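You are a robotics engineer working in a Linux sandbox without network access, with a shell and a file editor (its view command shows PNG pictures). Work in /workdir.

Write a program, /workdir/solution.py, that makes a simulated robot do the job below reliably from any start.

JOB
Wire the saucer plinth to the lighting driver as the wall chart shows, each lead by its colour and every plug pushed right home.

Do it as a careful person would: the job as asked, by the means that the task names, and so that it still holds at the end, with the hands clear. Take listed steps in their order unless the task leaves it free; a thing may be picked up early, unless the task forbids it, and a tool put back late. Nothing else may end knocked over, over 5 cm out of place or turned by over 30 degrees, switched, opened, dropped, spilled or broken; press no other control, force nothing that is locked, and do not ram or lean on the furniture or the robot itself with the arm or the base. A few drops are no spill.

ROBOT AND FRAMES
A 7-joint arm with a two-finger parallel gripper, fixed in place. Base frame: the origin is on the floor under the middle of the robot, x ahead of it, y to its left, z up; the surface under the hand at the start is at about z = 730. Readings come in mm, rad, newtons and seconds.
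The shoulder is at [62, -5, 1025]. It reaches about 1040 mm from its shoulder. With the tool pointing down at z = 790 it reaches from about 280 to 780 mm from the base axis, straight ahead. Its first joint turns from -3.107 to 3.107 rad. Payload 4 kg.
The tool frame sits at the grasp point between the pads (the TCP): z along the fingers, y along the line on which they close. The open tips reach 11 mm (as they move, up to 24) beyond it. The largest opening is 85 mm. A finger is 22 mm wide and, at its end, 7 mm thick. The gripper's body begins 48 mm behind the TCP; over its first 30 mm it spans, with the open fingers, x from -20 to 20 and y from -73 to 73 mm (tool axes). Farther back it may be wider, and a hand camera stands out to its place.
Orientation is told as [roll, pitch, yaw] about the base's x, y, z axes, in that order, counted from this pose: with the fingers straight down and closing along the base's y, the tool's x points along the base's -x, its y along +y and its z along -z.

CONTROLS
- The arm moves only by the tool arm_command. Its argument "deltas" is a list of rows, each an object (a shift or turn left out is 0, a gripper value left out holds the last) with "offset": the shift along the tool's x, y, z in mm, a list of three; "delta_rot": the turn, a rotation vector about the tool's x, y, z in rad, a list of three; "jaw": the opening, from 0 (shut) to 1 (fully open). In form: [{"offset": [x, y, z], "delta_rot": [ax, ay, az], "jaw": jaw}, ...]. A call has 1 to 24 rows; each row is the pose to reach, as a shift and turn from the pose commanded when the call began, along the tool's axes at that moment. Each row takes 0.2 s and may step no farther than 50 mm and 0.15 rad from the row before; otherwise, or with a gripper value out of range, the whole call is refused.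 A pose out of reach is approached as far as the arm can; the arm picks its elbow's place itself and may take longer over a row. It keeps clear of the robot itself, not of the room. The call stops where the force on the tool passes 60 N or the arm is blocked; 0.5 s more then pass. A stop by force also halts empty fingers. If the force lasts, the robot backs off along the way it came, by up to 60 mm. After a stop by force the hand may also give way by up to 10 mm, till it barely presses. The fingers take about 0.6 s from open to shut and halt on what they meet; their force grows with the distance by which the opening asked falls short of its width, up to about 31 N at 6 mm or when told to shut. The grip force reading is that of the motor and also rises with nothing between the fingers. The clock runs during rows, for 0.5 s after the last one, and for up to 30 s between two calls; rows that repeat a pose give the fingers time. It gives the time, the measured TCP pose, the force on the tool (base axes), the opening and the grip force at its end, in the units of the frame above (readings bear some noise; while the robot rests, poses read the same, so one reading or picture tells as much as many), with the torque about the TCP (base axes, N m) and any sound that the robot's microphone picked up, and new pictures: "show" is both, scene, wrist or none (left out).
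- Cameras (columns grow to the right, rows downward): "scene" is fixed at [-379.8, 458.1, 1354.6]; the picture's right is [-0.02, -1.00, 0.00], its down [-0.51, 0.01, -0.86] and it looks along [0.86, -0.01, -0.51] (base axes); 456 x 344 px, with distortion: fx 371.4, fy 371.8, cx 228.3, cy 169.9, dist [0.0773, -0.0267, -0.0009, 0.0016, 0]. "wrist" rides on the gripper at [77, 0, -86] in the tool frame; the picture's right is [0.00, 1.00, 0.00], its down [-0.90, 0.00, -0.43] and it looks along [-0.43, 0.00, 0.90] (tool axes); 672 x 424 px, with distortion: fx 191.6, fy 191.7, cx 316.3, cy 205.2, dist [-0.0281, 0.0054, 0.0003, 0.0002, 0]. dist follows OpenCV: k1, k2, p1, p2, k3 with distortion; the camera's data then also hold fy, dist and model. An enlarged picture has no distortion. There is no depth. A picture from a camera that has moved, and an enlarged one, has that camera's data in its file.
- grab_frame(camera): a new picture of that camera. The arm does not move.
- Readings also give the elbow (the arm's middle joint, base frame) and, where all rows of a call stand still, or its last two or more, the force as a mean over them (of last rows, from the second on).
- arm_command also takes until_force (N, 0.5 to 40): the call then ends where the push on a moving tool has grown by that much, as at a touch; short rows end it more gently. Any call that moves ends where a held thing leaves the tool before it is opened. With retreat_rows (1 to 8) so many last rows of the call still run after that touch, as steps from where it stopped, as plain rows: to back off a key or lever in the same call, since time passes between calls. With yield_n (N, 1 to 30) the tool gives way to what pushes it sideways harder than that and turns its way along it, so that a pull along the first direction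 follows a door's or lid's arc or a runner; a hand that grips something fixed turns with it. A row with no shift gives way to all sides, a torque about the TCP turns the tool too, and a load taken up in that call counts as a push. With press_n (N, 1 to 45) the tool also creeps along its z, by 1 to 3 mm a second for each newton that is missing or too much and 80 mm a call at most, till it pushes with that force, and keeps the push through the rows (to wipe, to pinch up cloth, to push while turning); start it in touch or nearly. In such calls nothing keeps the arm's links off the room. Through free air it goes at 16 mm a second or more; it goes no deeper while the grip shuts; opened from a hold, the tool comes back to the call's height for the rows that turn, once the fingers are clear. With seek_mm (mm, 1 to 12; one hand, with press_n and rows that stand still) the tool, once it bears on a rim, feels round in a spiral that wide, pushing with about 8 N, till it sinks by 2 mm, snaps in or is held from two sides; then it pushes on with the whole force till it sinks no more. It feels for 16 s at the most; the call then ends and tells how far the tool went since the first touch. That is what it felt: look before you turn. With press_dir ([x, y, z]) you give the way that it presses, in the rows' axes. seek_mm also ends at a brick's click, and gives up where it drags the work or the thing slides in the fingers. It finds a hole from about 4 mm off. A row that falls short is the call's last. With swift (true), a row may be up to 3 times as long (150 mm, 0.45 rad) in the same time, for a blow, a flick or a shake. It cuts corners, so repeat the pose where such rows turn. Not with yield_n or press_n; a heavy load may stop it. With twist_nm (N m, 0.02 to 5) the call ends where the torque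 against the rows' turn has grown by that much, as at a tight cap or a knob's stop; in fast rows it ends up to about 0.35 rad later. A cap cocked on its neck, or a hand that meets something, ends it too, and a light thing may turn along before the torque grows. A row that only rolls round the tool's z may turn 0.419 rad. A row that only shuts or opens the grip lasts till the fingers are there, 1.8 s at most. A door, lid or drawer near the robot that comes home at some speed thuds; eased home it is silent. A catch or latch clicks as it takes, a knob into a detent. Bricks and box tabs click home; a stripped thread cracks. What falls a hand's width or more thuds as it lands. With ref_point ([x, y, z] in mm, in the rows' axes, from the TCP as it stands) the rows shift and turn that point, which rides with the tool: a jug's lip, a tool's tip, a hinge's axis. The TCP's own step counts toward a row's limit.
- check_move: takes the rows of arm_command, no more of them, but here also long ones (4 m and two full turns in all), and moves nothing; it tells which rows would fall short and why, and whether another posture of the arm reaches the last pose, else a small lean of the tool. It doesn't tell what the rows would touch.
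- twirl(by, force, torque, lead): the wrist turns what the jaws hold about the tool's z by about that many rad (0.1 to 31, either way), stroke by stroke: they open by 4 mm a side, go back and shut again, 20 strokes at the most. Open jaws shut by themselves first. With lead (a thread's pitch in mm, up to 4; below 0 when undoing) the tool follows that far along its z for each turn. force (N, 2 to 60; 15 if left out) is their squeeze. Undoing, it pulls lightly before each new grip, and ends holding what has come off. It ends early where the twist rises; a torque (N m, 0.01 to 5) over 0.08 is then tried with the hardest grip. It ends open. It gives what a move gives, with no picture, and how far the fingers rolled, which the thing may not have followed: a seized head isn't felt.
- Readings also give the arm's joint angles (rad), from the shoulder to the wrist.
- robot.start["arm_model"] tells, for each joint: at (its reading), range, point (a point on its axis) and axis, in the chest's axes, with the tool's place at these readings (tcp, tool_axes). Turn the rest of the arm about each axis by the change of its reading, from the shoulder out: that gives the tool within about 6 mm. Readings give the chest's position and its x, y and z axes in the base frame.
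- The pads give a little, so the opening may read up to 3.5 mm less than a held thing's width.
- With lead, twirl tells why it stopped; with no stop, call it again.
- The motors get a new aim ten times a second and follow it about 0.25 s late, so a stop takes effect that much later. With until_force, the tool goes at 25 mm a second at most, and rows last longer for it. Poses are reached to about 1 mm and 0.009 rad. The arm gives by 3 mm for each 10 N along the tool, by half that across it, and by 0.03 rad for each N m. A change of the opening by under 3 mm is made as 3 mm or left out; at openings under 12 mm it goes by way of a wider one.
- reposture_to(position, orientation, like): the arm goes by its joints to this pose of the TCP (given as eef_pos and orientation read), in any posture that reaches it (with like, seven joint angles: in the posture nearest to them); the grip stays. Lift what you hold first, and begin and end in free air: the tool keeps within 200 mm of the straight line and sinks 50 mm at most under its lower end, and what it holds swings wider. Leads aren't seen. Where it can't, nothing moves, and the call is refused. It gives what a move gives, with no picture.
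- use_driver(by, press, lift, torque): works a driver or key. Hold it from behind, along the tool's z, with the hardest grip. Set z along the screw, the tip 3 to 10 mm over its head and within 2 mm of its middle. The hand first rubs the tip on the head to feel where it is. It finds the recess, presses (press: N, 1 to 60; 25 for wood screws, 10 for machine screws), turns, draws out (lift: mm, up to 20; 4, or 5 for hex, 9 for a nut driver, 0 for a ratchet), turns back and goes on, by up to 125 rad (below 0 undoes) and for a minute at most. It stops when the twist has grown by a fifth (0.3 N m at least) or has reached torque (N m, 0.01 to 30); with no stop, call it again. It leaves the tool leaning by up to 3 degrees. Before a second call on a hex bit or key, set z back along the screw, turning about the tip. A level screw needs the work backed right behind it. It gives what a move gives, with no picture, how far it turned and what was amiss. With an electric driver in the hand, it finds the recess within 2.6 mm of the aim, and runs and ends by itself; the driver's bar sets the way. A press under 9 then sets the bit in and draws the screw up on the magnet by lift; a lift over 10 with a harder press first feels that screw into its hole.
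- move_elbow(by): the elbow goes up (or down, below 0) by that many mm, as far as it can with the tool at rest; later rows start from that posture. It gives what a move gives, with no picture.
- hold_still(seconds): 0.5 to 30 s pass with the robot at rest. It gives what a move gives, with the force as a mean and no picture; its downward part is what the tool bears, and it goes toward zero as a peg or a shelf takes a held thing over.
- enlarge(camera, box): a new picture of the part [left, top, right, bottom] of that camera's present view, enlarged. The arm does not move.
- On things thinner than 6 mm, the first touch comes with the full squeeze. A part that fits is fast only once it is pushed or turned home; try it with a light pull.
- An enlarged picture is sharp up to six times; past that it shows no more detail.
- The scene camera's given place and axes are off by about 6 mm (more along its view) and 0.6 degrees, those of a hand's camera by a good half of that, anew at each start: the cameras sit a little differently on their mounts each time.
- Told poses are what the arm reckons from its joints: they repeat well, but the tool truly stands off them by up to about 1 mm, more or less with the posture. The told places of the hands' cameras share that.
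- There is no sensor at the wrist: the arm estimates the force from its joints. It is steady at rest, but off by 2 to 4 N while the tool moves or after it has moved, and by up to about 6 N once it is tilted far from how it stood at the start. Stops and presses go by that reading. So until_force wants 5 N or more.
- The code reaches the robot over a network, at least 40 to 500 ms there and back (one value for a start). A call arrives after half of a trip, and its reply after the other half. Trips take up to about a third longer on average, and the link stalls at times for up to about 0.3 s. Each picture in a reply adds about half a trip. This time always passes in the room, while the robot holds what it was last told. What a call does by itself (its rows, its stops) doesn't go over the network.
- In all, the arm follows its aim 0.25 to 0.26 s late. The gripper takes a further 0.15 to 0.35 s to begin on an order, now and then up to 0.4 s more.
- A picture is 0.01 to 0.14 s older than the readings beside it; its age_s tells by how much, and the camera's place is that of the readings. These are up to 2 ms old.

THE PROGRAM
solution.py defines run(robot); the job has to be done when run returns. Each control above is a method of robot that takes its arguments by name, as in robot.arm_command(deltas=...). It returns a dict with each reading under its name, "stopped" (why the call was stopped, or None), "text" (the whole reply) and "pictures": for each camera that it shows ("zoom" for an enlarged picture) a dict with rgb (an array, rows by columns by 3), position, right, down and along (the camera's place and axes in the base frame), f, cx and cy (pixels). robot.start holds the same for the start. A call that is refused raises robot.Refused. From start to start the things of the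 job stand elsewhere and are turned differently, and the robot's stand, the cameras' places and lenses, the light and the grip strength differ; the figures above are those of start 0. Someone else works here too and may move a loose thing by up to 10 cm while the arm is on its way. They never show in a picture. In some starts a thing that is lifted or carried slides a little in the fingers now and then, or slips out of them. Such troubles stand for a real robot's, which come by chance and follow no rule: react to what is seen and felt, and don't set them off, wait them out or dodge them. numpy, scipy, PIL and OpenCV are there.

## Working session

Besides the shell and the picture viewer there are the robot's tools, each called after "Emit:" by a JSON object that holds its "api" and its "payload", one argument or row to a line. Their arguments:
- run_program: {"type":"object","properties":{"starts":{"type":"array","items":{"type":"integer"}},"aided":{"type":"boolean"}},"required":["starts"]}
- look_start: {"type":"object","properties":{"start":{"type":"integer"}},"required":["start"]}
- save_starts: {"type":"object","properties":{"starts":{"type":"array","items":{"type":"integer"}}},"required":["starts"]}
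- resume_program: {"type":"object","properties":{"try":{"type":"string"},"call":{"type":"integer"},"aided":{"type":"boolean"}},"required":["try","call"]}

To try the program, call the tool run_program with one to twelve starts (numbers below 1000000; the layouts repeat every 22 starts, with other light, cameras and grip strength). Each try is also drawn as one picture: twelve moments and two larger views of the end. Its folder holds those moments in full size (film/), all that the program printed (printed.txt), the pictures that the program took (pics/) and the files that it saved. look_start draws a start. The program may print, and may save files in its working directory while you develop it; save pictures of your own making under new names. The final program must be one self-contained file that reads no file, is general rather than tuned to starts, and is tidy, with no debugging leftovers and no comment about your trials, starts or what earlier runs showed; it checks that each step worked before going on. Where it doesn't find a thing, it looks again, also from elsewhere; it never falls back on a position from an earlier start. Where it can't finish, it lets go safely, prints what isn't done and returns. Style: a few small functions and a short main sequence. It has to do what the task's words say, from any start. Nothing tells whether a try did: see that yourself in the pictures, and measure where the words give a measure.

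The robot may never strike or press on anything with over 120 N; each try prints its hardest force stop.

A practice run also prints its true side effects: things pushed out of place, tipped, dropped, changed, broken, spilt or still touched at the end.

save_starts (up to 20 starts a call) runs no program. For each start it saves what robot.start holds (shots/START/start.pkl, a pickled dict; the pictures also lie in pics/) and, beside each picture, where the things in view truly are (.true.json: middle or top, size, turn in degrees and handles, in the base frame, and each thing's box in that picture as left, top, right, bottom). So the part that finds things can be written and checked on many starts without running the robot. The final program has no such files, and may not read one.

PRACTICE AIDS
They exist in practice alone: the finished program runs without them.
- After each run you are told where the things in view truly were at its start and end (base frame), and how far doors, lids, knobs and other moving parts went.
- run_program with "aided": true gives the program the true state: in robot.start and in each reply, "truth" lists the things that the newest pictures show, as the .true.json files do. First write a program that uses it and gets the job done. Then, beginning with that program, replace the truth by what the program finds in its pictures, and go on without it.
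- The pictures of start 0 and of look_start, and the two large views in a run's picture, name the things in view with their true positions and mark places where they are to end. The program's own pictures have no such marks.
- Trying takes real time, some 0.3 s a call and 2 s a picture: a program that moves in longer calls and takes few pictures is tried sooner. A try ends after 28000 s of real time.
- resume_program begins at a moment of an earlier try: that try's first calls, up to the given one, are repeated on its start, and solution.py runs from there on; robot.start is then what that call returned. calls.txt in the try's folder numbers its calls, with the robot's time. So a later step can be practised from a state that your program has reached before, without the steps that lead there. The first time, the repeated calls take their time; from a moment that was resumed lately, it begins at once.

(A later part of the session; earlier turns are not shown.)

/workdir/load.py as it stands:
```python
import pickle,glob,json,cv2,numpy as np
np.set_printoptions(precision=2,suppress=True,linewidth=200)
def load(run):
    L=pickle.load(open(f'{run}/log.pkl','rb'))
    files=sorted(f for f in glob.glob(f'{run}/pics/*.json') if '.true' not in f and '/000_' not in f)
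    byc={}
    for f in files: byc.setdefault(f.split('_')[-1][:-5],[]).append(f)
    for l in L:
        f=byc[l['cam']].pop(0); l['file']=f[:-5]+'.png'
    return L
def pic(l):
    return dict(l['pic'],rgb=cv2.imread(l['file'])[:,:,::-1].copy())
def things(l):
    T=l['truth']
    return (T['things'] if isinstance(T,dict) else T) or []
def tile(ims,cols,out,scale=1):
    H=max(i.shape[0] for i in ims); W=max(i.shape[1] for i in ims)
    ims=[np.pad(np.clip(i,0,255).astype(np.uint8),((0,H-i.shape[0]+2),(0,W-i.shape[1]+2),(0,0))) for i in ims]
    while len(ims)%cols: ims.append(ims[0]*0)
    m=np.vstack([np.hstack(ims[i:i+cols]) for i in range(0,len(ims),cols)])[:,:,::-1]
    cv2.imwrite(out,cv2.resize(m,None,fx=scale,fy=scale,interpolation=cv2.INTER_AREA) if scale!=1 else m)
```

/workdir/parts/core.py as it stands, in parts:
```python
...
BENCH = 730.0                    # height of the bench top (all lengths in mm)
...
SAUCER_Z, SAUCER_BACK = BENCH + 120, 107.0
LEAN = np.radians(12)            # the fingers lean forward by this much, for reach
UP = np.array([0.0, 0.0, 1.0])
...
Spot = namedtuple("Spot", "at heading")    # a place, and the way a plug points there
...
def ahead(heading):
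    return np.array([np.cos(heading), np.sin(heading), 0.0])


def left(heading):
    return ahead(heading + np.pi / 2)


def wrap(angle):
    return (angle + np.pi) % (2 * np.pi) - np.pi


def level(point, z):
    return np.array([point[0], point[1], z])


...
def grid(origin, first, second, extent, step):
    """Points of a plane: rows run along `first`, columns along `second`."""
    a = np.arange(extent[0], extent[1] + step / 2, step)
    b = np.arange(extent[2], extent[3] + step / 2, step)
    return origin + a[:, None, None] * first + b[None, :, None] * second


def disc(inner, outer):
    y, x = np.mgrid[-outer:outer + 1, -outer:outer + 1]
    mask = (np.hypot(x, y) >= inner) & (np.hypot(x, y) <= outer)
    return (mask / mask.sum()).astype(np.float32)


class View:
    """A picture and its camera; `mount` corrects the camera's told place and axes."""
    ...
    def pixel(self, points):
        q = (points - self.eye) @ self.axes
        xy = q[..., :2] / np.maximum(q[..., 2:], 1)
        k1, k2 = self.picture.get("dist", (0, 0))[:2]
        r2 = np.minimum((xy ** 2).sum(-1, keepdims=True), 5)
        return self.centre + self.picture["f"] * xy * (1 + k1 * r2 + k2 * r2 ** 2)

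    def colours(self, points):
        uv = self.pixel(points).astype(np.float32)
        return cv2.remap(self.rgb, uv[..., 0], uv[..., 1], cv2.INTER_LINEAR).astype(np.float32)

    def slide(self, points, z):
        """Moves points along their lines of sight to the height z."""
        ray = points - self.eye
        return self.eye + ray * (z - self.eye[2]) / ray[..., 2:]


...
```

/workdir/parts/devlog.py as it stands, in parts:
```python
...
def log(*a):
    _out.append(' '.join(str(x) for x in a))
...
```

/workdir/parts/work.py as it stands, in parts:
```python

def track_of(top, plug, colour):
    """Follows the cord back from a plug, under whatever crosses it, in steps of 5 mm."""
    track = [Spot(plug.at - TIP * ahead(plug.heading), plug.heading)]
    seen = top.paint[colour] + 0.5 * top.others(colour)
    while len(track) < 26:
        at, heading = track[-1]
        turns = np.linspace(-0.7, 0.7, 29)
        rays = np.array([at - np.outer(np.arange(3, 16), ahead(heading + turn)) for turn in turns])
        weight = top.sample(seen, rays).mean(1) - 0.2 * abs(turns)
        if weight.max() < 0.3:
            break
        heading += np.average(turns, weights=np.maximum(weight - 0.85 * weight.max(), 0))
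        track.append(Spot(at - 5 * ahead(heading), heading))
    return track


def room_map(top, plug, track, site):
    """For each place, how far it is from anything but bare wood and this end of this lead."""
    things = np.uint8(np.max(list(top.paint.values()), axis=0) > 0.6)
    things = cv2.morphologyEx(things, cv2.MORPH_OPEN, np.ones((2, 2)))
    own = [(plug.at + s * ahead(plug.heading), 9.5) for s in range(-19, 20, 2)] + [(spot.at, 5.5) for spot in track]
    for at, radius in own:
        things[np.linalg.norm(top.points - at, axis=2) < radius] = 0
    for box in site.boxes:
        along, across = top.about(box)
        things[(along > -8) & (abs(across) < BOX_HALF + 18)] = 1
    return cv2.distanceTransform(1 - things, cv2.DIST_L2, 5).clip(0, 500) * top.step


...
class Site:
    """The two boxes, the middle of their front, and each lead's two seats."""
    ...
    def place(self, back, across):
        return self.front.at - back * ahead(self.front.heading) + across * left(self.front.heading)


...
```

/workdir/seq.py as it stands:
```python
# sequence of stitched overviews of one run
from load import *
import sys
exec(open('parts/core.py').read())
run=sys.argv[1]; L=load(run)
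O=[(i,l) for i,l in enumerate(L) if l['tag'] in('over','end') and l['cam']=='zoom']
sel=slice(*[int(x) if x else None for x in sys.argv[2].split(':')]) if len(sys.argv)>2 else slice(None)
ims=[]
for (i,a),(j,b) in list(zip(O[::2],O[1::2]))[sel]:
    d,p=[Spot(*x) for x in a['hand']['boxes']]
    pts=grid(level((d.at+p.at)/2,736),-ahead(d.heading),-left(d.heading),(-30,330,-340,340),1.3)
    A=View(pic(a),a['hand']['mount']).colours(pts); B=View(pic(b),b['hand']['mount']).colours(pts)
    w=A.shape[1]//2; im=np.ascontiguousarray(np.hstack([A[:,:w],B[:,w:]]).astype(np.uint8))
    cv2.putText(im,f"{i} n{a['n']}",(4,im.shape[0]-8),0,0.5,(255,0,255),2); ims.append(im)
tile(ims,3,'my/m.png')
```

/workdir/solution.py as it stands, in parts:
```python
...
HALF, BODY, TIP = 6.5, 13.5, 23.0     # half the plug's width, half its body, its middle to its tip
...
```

View /workdir/my/m.png

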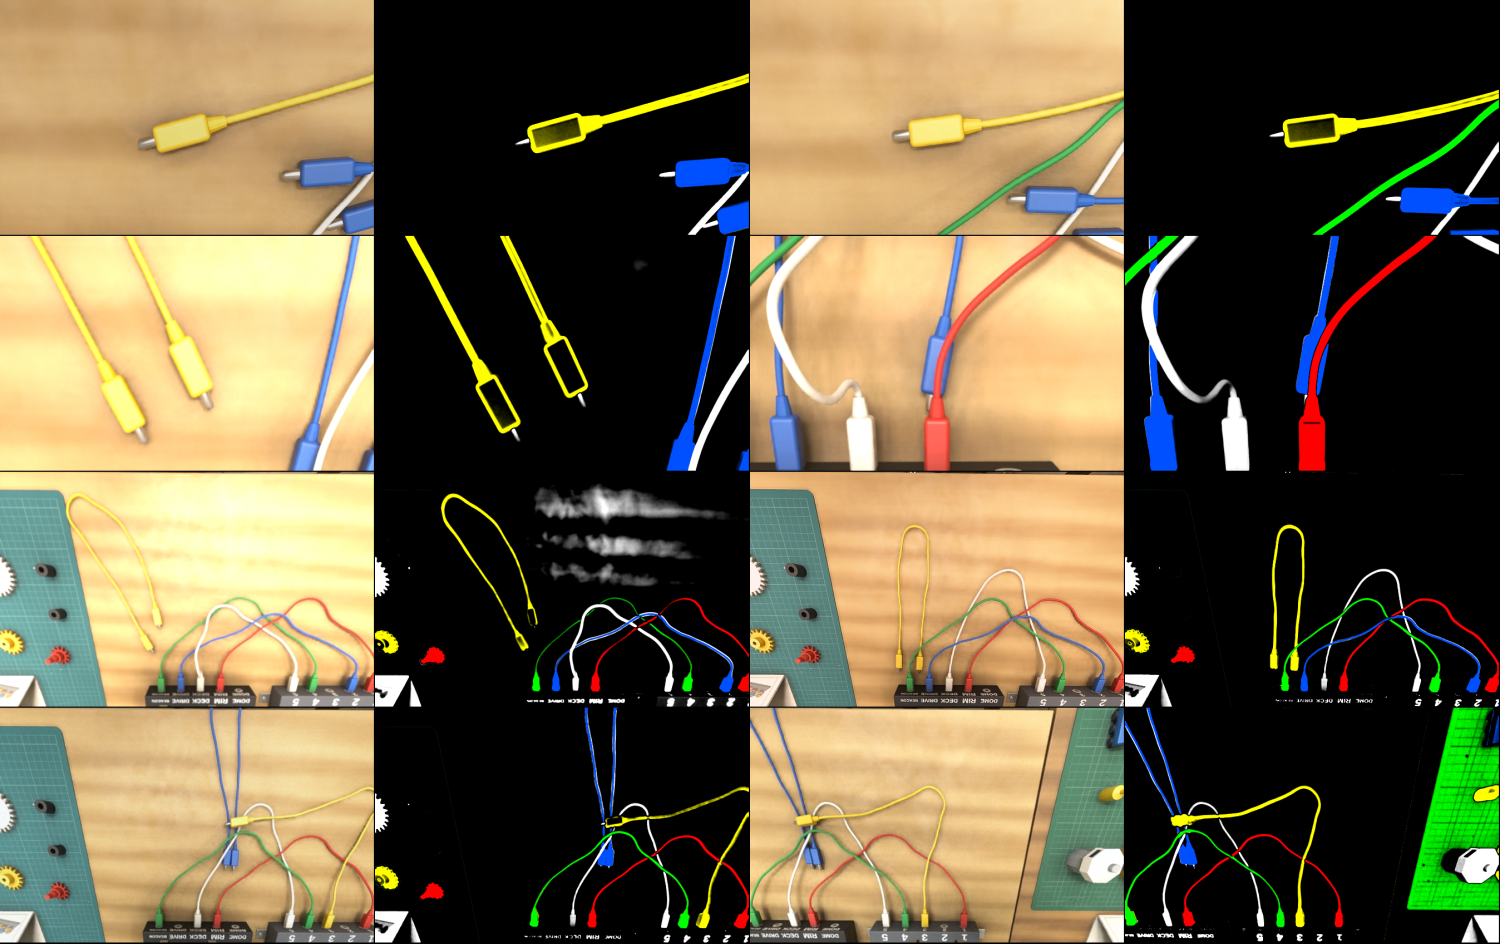

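```bash
cd /workdir && cat > samples.py <<'EOF'
from load import *
import sys
exec(open('parts/core.py').read()+open('parts/plugs.py').read()+open('parts/work.py').read())
rng=np.random.default_rng(0); S=[]
for run in sorted(glob.glob('runs/007_*')+glob.glob('runs/009_*')+glob.glob('runs/01*')):
    try: L=load(run)
    except Exception as e: continue
    for i,l in enumerate(L):
        if l['cam']!='zoom' or l['tag'] not in('over','near','clear') or not l['truth'] or not l['hand']['boxes']: continue
        site=Site(*[Spot(*b) for b in l['hand']['boxes']]); p=pic(l); v=View(p,l['hand']['mount'])
        img=cv2.GaussianBlur(p['rgb'].astype(np.float32),(0,0),0.7)
        def px(P):
            uv=np.round(v.pixel(P)).astype(int); ok=(uv>=0).all(1)&(uv[:,0]<672)&(uv[:,1]<424)
            return img[uv[ok,1],uv[ok,0]]
        W=px(np.array([level(site.place(b,a),730) for b,a in zip(rng.uniform(20,300,6000),rng.uniform(-290,290,6000))]))
        if len(W)<60: continue
        med=np.median(W,0)
        S.append(('wood',run,i,med,W[:300]))
        for t in things(l):
            if 'plug' in t['name'] and t['centre'][2]<738:
                h=np.radians(t['yaw']+90); P=np.array(t['centre'])+6.5*UP+np.outer(rng.uniform(-9,9,20),ahead(h))+np.outer(rng.uniform(-2.5,2.5,20),left(h))
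                c=px(P)
                if len(c)==20: S.append((t['name'].split()[0],run,i,med,np.median(c,0)[None]))
pickle.dump(S,open('my/S.pkl','wb')); print(len(S))
EOF
python samples.py; cat > plot.py <<'EOF'
from load import *
S=pickle.load(open('my/S.pkl','rb'))
COL=dict(red=(255,0,0),blue=(0,80,255),yellow=(200,200,0),green=(0,160,0),white=(0,0,0),wood=(255,170,120))
def chart(f,rng):
    im=np.full((700,700,3),255,np.uint8)
    for v in np.arange(-2,2,0.1):
        a=int((v-rng[0])/(rng[1]-rng[0])*700); b=int((v-rng[2])/(rng[3]-rng[2])*700); c=(120,)*3 if abs(v)<1e-6 else (230,)*3
        cv2.line(im,(a,0),(a,700),c); cv2.line(im,(0,700-b),(700,700-b),c)
    for name in ['wood','red','blue','green','white','yellow']:
        for n,run,i,med,P in S:
            if n!=name: continue
            x,y=f(P,med)
            for a,b in zip(x,y): cv2.circle(im,(int((a-rng[0])/(rng[1]-rng[0])*700),700-int((b-rng[2])/(rng[3]-rng[2])*700)),0 if n=='wood' else 2,COL[n],-1)
    return im
def f1(P,m):
    r,g,b=(np.log(P+4)-np.log(m+4)).T; return g-r,b-g
def f2(P,m):
    r,g,b=(np.log(P+4)-np.log(m+4)).T; return b,b-g
tile([chart(f1,(-0.4,0.6,-0.8,0.7)),chart(f2,(-1,1,-0.8,0.7))],2,'my/m.png')
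EOF
python plot.py
```

```text
Traceback (most recent call last):
  File "/workdir/samples.py", line 15, in <module>
    W=px(np.array([level(site.place(b,a),730) for b,a in zip(rng.uniform(20,300,6000),rng.uniform(-290,290,6000))]))
  File "/workdir/samples.py", line 14, in px
    return img[uv[ok,1],uv[ok,0]]
           ~~~^^^^^^^^^^^^^^^^^^^
IndexError: index 422 is out of bounds for axis 0 with size 422
Traceback (most recent call last):
  File "/workdir/plot.py", line 2, in <module>
    S=pickle.load(open('my/S.pkl','rb'))
                  ~~~~^^^^^^^^^^^^^^^^^
FileNotFoundError: [Errno 2] No such file or directory: 'my/S.pkl'
```

```bash
cd /workdir && sed -i 's/(uv\[:,0\]<672)&(uv\[:,1\]<424)/(uv[:,0]<img.shape[1])\&(uv[:,1]<img.shape[0])/' samples.py && python samples.py && python plot.py
```

```text
1587
```

View /workdir/my/m.png

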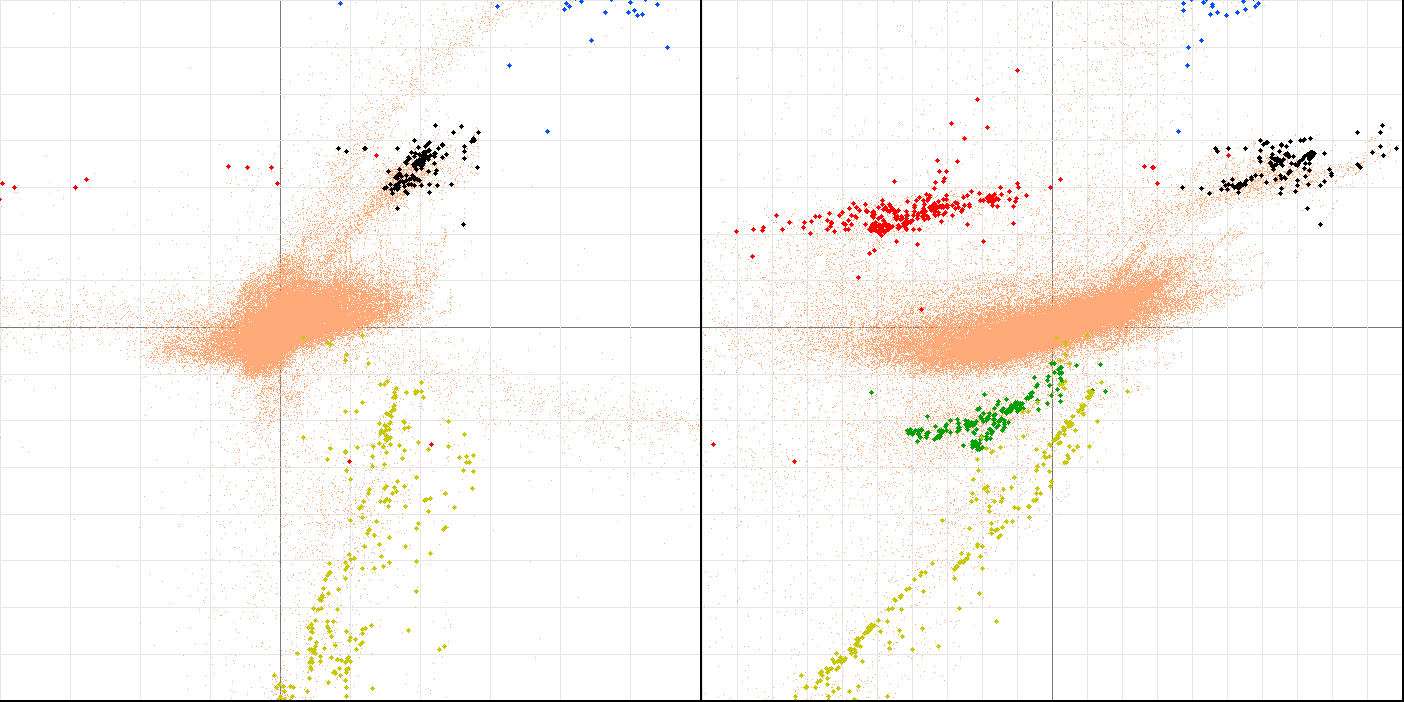

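```bash
cd /workdir && python seq.py runs/010_start3 8:21 && grep -n 'FAILED' runs/010_start3/dbg.txt | head -1
```

```text
444:FAILED 18.4
```

View /workdir/my/m.png

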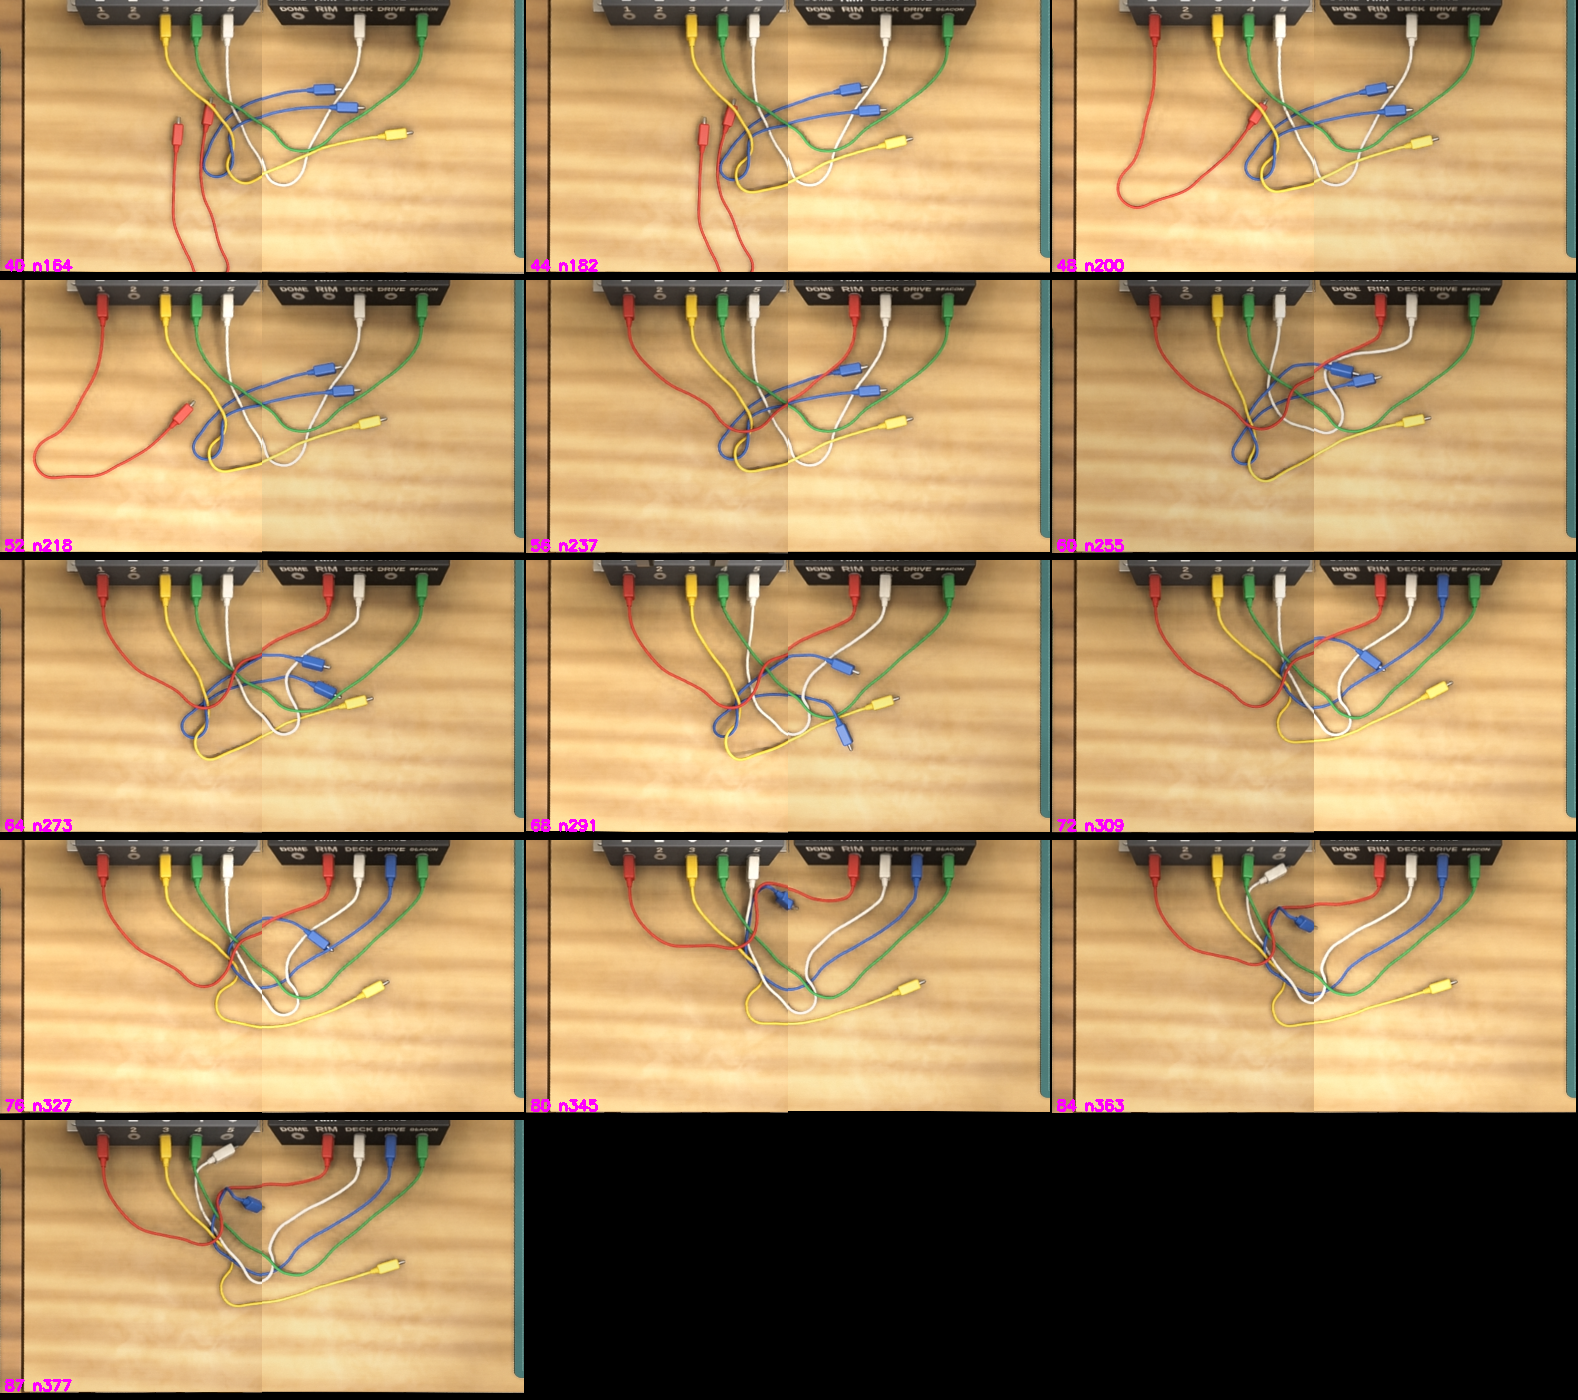

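```bash
cd /workdir && cat > parts/plugs.py <<'EOF'


# ---------------------------------------------------------------- seeing plugs and cords

def ramp(value, zero, one):
    return np.clip((value - zero) / (one - zero), 0, 1)


def against_wood(rgb, step):
    """Log ratios green/red and blue/green and log brightness, less those of the wood nearby."""
    r, g, b = cv2.split(np.log(cv2.GaussianBlur(rgb, (0, 0), 0.7) + 4))
    tones, usual = np.dstack([g - r, b - g, g]), np.float32([-0.26, -0.45, 5.1])
    wood = (abs(tones - usual) < (0.24, 0.27, 0.9)).all(2)
    tones -= np.median(tones[wood], axis=0) if wood.mean() > 0.03 else usual
    wood = np.float32((abs(tones) < (0.22, 0.17, 0.8)).all(2))
    nearby, weight = [cv2.GaussianBlur(v, (0, 0), 18 / step) for v in (tones * wood[..., None], wood)]
    return cv2.split(tones - nearby / (weight[..., None] + 0.02))


def paints(rgb, step):
    """For each lead's colour, how much each pixel has it, from 0 to 1."""
    x, y, bright = against_wood(rgb, step)
    lit = ramp(rgb.max(2), 25, 40)
    yellow = lit * ramp(y - 0.6 * x, -0.12, -0.26) * ramp(x, -0.15, -0.05) * ramp(x, 0.42, 0.3)
    rimmed = cv2.morphologyEx(yellow, cv2.MORPH_CLOSE, np.uint8(disc(0, int(HALF / step)) > 0))
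    return {
        "red": lit * ramp(x, -0.22, -0.42),
        "blue": lit * ramp(y, 0.42, 0.6) * ramp(x, 0.05, 0.2) * ramp(y - x, 0.05, 0.2),
        "yellow": np.maximum(yellow, rimmed * ramp(bright, -0.02, 0.05) * ramp(y, 0.15, 0.08)),  # its top may glare
        "green": lit * ramp(x, 0.25, 0.5) * ramp(y, 0.3, 0.15),
        "white": ramp(y, 0.12, 0.24) * ramp(y, 0.6, 0.47) * ramp(x, 0.4, 0.3) * ramp(x, -0.05, 0.03) * ramp(y + bright, 0.05, 0.25),
    }


def plug_parts():
    """Corner points of a plug's body, sleeve and start of cord; x points along the pin."""
    signs = np.array(np.meshgrid(*[(-1, 1)] * 3)).reshape(3, -1).T
    body = np.vstack([signs * (np.array([BODY, HALF, HALF]) - 1.2 + 1.2 * bulge) for bulge in np.eye(3)])
    turn = np.linspace(0, 2 * np.pi, 12, endpoint=False)
    rims = [np.c_[np.full(12, x), r * np.cos(turn), r * np.sin(turn)] for x, r in ((-BODY, 4.3), (-TIP, 2.8), (-33, 1.5))]
    return body, np.vstack(rims[:2]), np.vstack(rims[1:])


class TopView:
    """A picture laid out on the level plane through `origin`, and the colours in it."""
    PARTS = plug_parts()

    def __init__(self, view, origin, extent, step):
        self.view, self.step, self.z = view, step, origin.at[2]
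        self.frame = np.array([ahead(origin.heading), left(origin.heading)])
        self.points = grid(origin.at, *self.frame, extent, step)
        self.rgb = view.colours(self.points)  #DBG
        self.paint = paints(view.colours(self.points), step)

    def about(self, spot):
        """How far each place lies ahead of a spot, and to its left."""
        return (self.points - spot.at) @ ahead(spot.heading), (self.points - spot.at) @ left(spot.heading)

    def distance(self, point):
        return np.hypot(*self.about(Spot(point, 0)))

    def cells(self, points):
        """The rows and columns under which points in space show."""
        return (self.view.slide(points, self.z) - self.points[0, 0]) @ self.frame.T / self.step

    def sample(self, values, points):
        cells = self.cells(points)
        return map_coordinates(values, cells.reshape(-1, 2).T, order=1).reshape(cells.shape[:-1])

    def best(self, values):
        return self.points.reshape(-1, 3)[values.argmax()]

    def others(self, colour):
        return np.max([paint for name, paint in self.paint.items() if name != colour], axis=0)

    def cover(self, values, plug, grow=1.0):
        """The sum of the values within a plug's outline, and the area of that outline."""
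        axes = np.array([ahead(plug.heading), left(plug.heading), UP])
        outlines = [self.cells(plug.at + grow * part @ axes)[:, ::-1] for part in self.PARTS]
        corner = np.floor(np.vstack(outlines).min(0)) - 1
        size = np.int32(np.vstack(outlines).max(0) + 3 - corner)
        mask = np.zeros(4 * size[::-1], np.uint8)
        for outline in outlines:
            cv2.fillConvexPoly(mask, cv2.convexHull(np.int32(((outline - corner) * 4 + 1.5) * 16)), 255, shift=4)
        mask = cv2.resize(mask, size, interpolation=cv2.INTER_AREA) / 255
        return (mask * cv2.warpAffine(values, np.c_[np.eye(2), -corner], size)).sum(), mask.sum()


def climb(score, start, steps, rounds=4):
    """Pattern search for the best score."""
    best, top = np.array(start, float), score(start)
    for shrink in 0.5 ** np.arange(rounds):
        for _ in range(12):
            tries = [best + sign * shrink * move for move in np.diag(steps) for sign in (-1, 1)]
            scores = [score(x) for x in tries]
            if max(scores) <= top:
                break
            best, top = tries[np.argmax(scores)], max(scores)
    return best


def track_of(top, plug, colour):
    """Follows the cord back from a plug, under whatever crosses it, in steps of 5 mm."""
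    track = [Spot(plug.at - TIP * ahead(plug.heading), plug.heading)]
    seen = top.paint[colour] + 0.5 * top.others(colour)
    turns = np.linspace(-0.7, 0.7, 29)
    while len(track) < 26:
        at, heading = track[-1]
        rays = np.array([at - np.outer(np.arange(3, 16), ahead(heading + turn)) for turn in turns])
        weight = top.sample(seen, rays).mean(1) - 0.2 * abs(turns)
        if weight.max() < 0.25:
            break
        heading += np.average(turns, weights=np.maximum(weight - 0.85 * weight.max(), 0))
        track.append(Spot(at - 5 * ahead(heading), heading))
    return track


def fit_plug(top, colour, near):
    """Fits a plug's outline to the patch of its colour at `near`; also tells how well, up to 1."""
    own, other = top.paint[colour], top.others(colour)
    evidence = own - np.clip(1 - own - other, 0, 1)

    def spot(x):
        return Spot(level(x, top.z), wrap(x[2]))

    def score(x):
        return top.cover(evidence, spot(x))[0]

    heading = max(np.arange(0, 2 * np.pi, 0.2), key=lambda h: score([*near[:2], h]))
    plug = spot(max((climb(score, [*near[:2], h], [2, 2, 0.12]) for h in (heading, heading + np.pi)), key=score))
    (inside, area), (around, wider) = top.cover(own, plug), top.cover(own, plug, 1.6)
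    hidden = min(top.cover(other, plug)[0], inside, area - inside)
    corded = min(len(track_of(top, plug, colour)) / 4, 1)
    return plug, corded * ((inside + 0.6 * hidden) / area - 0.5 * (around - inside) / (wider - area))


def find_plugs(top, colour, where):
    """What may be plugs of one colour in a part of a top view, as (plug, how well it fits)."""
    own, radius = top.paint[colour], int(HALF / top.step)
    near, wide, far = [cv2.filter2D(own, -1, disc(0, k * radius), borderType=cv2.BORDER_CONSTANT) for k in (1, 2, 5)]
    density, found = (near + wide) * (far < 0.35) * where, []
    while density.max() > 0.7 and len(found) < 4:
        peak = top.best(density)
        plug, fit = fit_plug(top, colour, peak)
        along, across = top.about(plug)
        density[(abs(along + 5) < TIP + 5) & (abs(across) < HALF + 2) | (top.distance(peak) < 8)] = 0
        found.append((plug, fit))
    return sorted(found, key=lambda entry: -entry[1])
EOF
python - <<'EOF'
s=open('/workdir/parts/core.py').read()
s=s.replace('''LEAN = np''','''HALF, BODY, TIP = 6.5, 13.5, 23.0     # half a plug's width, half its body, its middle to either end
REST_Z = BENCH + HALF
LEAN = np''')
open('/workdir/parts/core.py','w').write(s)
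s=open('/workdir/parts/work.py').read()
a=s.index('def track_of'); b=s.index('def room_map')
open('/workdir/parts/work.py','w').write(s[:a]+s[b:])
EOF
cat > t9.py <<'EOF'
# detector statistics on logged overviews and close looks
from load import *
import sys,time
exec(open('parts/core.py').read()+open('parts/plugs.py').read()+open('parts/work.py').read())
E=[];bad=[];t0=time.time()
for run in sys.argv[1:]:
    L=load(run); last=None
    for i,l in enumerate(L):
        if l['cam']!='zoom' or l['tag']!='over' or not l['truth']: continue
        site=Site(*[Spot(*b) for b in l['hand']['boxes']]); v=View(pic(l),l['hand']['mount'])
        T=[t for t in things(l) if 'plug' in t['name']]
        across=150*np.sign((l['hand']['at']-site.front.at)@left(site.front.heading))
        top=TopView(v,Spot(site.place(135,across),site.front.heading),(-185,185,-205,205),1)
        al,ac=top.about(site.front)
        for c in top.paint:
            mine=[t for t in T if t['name']==c+' plug' and t['centre'][2]<752]
            if not mine and i%5: continue
            where=(abs(ac)<320)&(abs(ac-across)<175)&((al<-8)|(abs(ac)>np.linalg.norm(site.boxes[0].at-site.boxes[1].at)/2+100))
            for seat in site.seats[c]: where&=top.distance(v.slide(seat.at-5*ahead(seat.heading),REST_Z))>18
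            F=find_plugs(top,c,where); used=set()
            for t in mine:
                if top.sample(np.float32(where),np.array(t['centre']))<0.9: continue
                d=[np.linalg.norm((p.at-t['centre'])[:2]) for p,q in F]
                if not d or min(d)>12: print('MISS',run,i,c,t['centre']); continue
                k=int(np.argmin(d)); used.add(k); p,q=F[k]; h=np.radians(t['yaw']+90); e=p.at-t['centre']
                e=[e@ahead(h),e@left(h),np.degrees(wrap(p.heading-h)),q]; E.append(e)
                if q<0.58 or abs(e[2])>12 or abs(e[0])>4: print('POOR',run,i,c,np.array(e))
            for k,(p,q) in enumerate(F):
                if k not in used and q>0.5 and not any(np.linalg.norm((p.at-t['centre'])[:2])<4 for t in mine): print('FALSE',run,i,c,round(q,2),round((p.at-site.front.at)@ahead(site.front.heading)),round((p.at-site.front.at)@left(site.front.heading)))
E=np.array(E); print(len(E),np.median(E,0),np.percentile(E,[5,95],axis=0),time.time()-t0)
EOF
(python t9.py runs/010_start0 runs/010_start3 > my/a.txt &  python t9.py runs/010_start6 runs/010_start9 runs/007_start{1,4,5,7,15,19} > my/b.txt; wait); cat my/a.txt my/b.txt | sed 's/runs.//' | cut -c1-120 | head -90
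```

```text
FALSE 010_start0 12 white 0.69 -10 46
FALSE 010_start0 12 white 0.69 -10 46
FALSE 010_start0 16 blue 0.52 -169 3
FALSE 010_start0 20 red 0.9 -5 208
FALSE 010_start0 20 blue 0.53 -170 3
FALSE 010_start0 20 white 0.83 -4 46
FALSE 010_start0 20 white 0.79 -8 46
FALSE 010_start0 24 blue 0.52 -170 2
FALSE 010_start0 25 red 0.86 -9 -86
FALSE 010_start0 25 white 0.87 -8 -127
FALSE 010_start0 29 blue 0.78 -169 1
FALSE 010_start0 29 yellow 0.54 -46 -192
FALSE 010_start0 29 green 0.92 -6 -207
FALSE 010_start0 32 blue 0.84 -163 -36
FALSE 010_start0 32 blue 0.84 -162 -36
POOR 010_start0 33 blue [-4.83 -4.8  24.3   0.78]
POOR 010_start0 33 blue [  -1.2     4.34 -144.81    0.77]
FALSE 010_start0 33 blue 0.77 -171 -36
FALSE 010_start0 33 blue 0.77 -172 -37
FALSE 010_start0 33 yellow 0.53 -51 -219
FALSE 010_start0 33 green 0.91 -6 -207
FALSE 010_start0 33 green 0.55 -157 -39
POOR 010_start0 37 blue [-2.78 -4.08 24.2   0.62]
FALSE 010_start0 37 blue 0.67 -176 -34
FALSE 010_start0 37 blue 0.6 -166 -34
FALSE 010_start0 37 yellow 0.55 -45 -193
FALSE 010_start0 40 red 0.87 -8 207
FALSE 010_start0 40 red 0.79 -11 207
FALSE 010_start0 40 green 0.88 -8 87
FALSE 010_start0 40 white 0.83 -5 46
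FALSE 010_start0 41 yellow 0.67 -68 -184
FALSE 010_start0 44 blue 0.74 -13 167
FALSE 010_start0 45 red 0.88 -7 -85
FALSE 010_start0 45 blue 0.64 -178 -40
FALSE 010_start0 45 green 0.85 -11 -207
FALSE 010_start0 45 white 0.76 -12 -126
FALSE 010_start0 48 blue 0.89 -3 167
FALSE 010_start0 49 yellow 0.55 -45 -192
FALSE 010_start3 12 white 0.82 -5 45
FALSE 010_start3 12 white 0.69 -10 45
FALSE 010_start3 20 blue 0.59 -125 4
FALSE 010_start3 20 blue 0.58 -122 -5
FALSE 010_start3 20 yellow 0.83 -8 127
FALSE 010_start3 20 yellow 0.77 -13 126
FALSE 010_start3 20 yellow 0.52 -110 69
FALSE 010_start3 20 white 0.78 -9 45
FALSE 010_start3 20 white 0.71 -7 44
FALSE 010_start3 20 white 0.64 -16 44
FALSE 010_start3 21 blue 0.53 -123 -2
FALSE 010_start3 24 blue 0.58 -131 21
FALSE 010_start3 24 yellow 0.81 -11 127
FALSE 010_start3 24 yellow 0.76 -14 126
FALSE 010_start3 25 blue 0.56 -128 16
FALSE 010_start3 25 white 0.87 -9 -127
FALSE 010_start3 28 yellow 0.81 -10 126
FALSE 010_start3 28 yellow 0.76 -14 126
FALSE 010_start3 28 yellow 0.5 -105 65
FALSE 010_start3 29 green 0.85 -11 -208
FALSE 010_start3 29 green 0.52 -146 24
FALSE 010_start3 32 yellow 0.84 -7 126
FALSE 010_start3 32 yellow 0.74 -15 127
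FALSE 010_start3 32 yellow 0.57 -137 43
FALSE 010_start3 32 yellow 0.54 -97 86
FALSE 010_start3 33 green 0.86 -11 -208
FALSE 010_start3 36 yellow 0.81 -10 127
FALSE 010_start3 36 yellow 0.72 -17 127
FALSE 010_start3 36 yellow 0.68 -22 126
FALSE 010_start3 36 yellow 0.5 -111 62
FALSE 010_start3 37 yellow 0.5 -167 -58
FALSE 010_start3 40 red 0.56 -121 66
FALSE 010_start3 40 yellow 0.73 -16 127
FALSE 010_start3 40 yellow 0.71 -20 126
FALSE 010_start3 40 green 0.83 -11 86
FALSE 010_start3 40 white 0.74 -10 45
FALSE 010_start3 40 white 0.68 -13 45
FALSE 010_start3 41 yellow 0.51 -167 -58
FALSE 010_start3 41 yellow 0.5 -156 -86
FALSE 010_start3 44 red 0.55 -123 73
FALSE 010_start3 44 yellow 0.83 -8 126
FALSE 010_start3 44 yellow 0.75 -15 126
FALSE 010_start3 44 yellow 0.73 -17 126
FALSE 010_start3 44 yellow 0.5 -189 61
FALSE 010_start3 45 green 0.9 -8 -208
FALSE 010_start3 45 white 0.85 -9 -127
FALSE 010_start3 48 red 0.85 -9 207
FALSE 010_start3 48 yellow 0.82 -8 126
FALSE 010_start3 48 yellow 0.73 -16 126
FALSE 010_start3 48 yellow 0.71 -20 125
FALSE 010_start3 52 red 0.8 -11 207
FALSE 010_start3 52 red 0.79 -12 207
```

```bash
cd /workdir && python - <<'EOF'
s=open('/workdir/parts/plugs.py').read()
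s=s.replace('''    while density.max() > 0.7 and len(found) < 4:
        peak''','''    for _ in range(5):
        if density.max() < 0.75:
            break
        peak''')
s=s.replace('''        found.append((plug, fit))
''','''        if top.sample(where, plug.at) and all(np.linalg.norm(plug.at - p.at) > 9 for p, _ in found):
            found.append((plug, fit))
''')
s=s.replace("order=1).reshape","order=0).reshape")
open('/workdir/parts/plugs.py','w').write(s)
s=open('/workdir/t9.py').read()
s=s.replace("seat.at-5*ahead(seat.heading),REST_Z))>18","seat.at,REST_Z))>13").replace("q>0.5 and","q>0.58 and")
open('/workdir/t9.py','w').write(s)
EOF
(python t9.py runs/010_start0 runs/010_start3 > my/a.txt &  python t9.py runs/010_start6 runs/010_start9 runs/007_start{1,4,5,7,15,19} > my/b.txt; wait); cat my/a.txt my/b.txt | sed 's/runs.//' | cut -c1-120 | head -70
```

```text
POOR 010_start0 33 blue [-4.83 -4.8  24.3   0.78]
POOR 010_start0 33 blue [ 4.48  8.33 20.3   0.78]
POOR 010_start0 37 blue [-2.78 -4.08 24.2   0.62]
POOR 010_start0 37 blue [  -6.73    6.31 -113.87    0.67]
FALSE 010_start0 41 yellow 0.67 -68 -184
FALSE 010_start3 20 blue 0.59 -125 4
FALSE 010_start3 24 blue 0.58 -131 21
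FALSE 010_start3 24 yellow 0.72 -18 126
FALSE 010_start3 36 yellow 0.73 -17 126
FALSE 010_start3 60 yellow 0.7 -21 126
POOR 010_start3 61 blue [ -2.32   0.42 167.45   0.76]
FALSE 010_start3 64 yellow 0.72 -18 126
FALSE 010_start3 65 yellow 0.6 -162 -83
FALSE 010_start3 68 yellow 0.72 -17 126
POOR 010_start3 69 blue [ -1.28  -0.48 -90.34   0.83]
POOR 010_start3 73 blue [  0.06   0.6  -89.54   0.87]
FALSE 010_start3 76 yellow 0.72 -19 125
POOR 010_start3 77 blue [ -0.15   0.58 -89.54   0.87]
POOR 010_start3 80 blue [   2.96   -2.78 -109.4     0.87]
POOR 010_start3 81 blue [  1.52   5.85 -97.08   0.92]
POOR 010_start3 84 blue [  3.24   0.78 -53.52   0.81]
POOR 010_start3 85 blue [ -3.62   4.17 -38.62   0.7 ]
POOR 010_start3 87 blue [  2.76   0.82 -45.08   0.8 ]
POOR 010_start3 88 blue [ -4.42   3.82 -31.62   0.71]
FALSE 010_start3 88 white 0.69 -19 -125
POOR 010_start3 90 blue [  2.51   1.07 -47.8    0.79]
POOR 010_start3 91 blue [ -3.84   4.2  -32.62   0.47]
POOR 010_start3 93 blue [  3.14   0.81 -45.08   0.8 ]
POOR 010_start3 94 blue [ -3.54   3.81 -31.62   0.47]
POOR 010_start3 96 blue [  2.58   1.45 -47.94   0.8 ]
FALSE 010_start3 96 yellow 0.73 -17 126
POOR 010_start3 97 blue [ -3.82   4.91 -32.47   0.47]
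POOR 010_start3 99 blue [  2.86   0.65 -47.22   0.81]
POOR 010_start3 100 blue [ -3.84   3.69 -34.62   0.47]
POOR 010_start3 102 blue [  3.03   0.02 -49.22   0.8 ]
FALSE 010_start3 102 yellow 0.72 -18 125
POOR 010_start3 103 blue [ -4.06   3.92 -35.76   0.47]
192 [-1.   -0.26  0.    0.87] [[ -3.5   -2.12 -47.48   0.7 ]
 [  1.09   2.91   2.39   0.91]] 55.450318574905396
FALSE 010_start6 25 white 0.59 -69 -125
FALSE 010_start6 45 white 0.64 -55 -128
FALSE 010_start9 25 white 0.6 -118 -104
POOR 010_start9 29 blue [  6.54  -7.59 -29.38   0.82]
POOR 010_start9 29 blue [ -0.69   6.02 -32.38   0.82]
POOR 010_start9 33 blue [ -0.16  -2.73 144.79   0.2 ]
POOR 010_start9 33 blue [ -0.06   4.86 -32.38   0.81]
POOR 010_start9 37 blue [ -0.51  -2.18 146.51   0.2 ]
POOR 010_start9 37 blue [ -0.34   5.94 -30.67   0.82]
POOR 010_start9 41 blue [ -1.57  -1.81 146.51   0.2 ]
POOR 010_start9 41 blue [ -0.01   5.56 -32.38   0.81]
FALSE 010_start9 41 yellow 0.69 -128 -129
FALSE 010_start9 41 yellow 0.6 -145 -102
FALSE 010_start9 45 white 0.61 -115 -94
POOR 010_start9 49 yellow [-4.26 -0.87  0.43  0.89]
MISS 007_start1 9 blue [321.0, 467.0, 736.0]
MISS 007_start1 9 blue [352.0, 441.0, 736.0]
MISS 007_start1 9 yellow [334.0, 316.0, 736.0]
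MISS 007_start1 9 yellow [367.0, 293.0, 736.0]
MISS 007_start4 9 blue [299.0, 321.0, 736.0]
MISS 007_start4 9 blue [310.0, 283.0, 736.0]
MISS 007_start4 9 yellow [429.0, 293.0, 736.0]
MISS 007_start4 9 yellow [468.0, 284.0, 736.0]
MISS 007_start5 9 blue [307.0, 468.0, 736.0]
MISS 007_start5 9 blue [342.0, 448.0, 736.0]
MISS 007_start5 9 yellow [435.0, 385.0, 736.0]
MISS 007_start5 9 yellow [455.0, 351.0, 736.0]
POOR 007_start7 8 white [ 4.67 -0.43  5.21  0.18]
MISS 007_start7 9 blue [487.0, 140.0, 736.0]
MISS 007_start7 9 blue [474.0, 102.0, 736.0]
MISS 007_start7 9 yellow [512.0, 41.0, 736.0]
```

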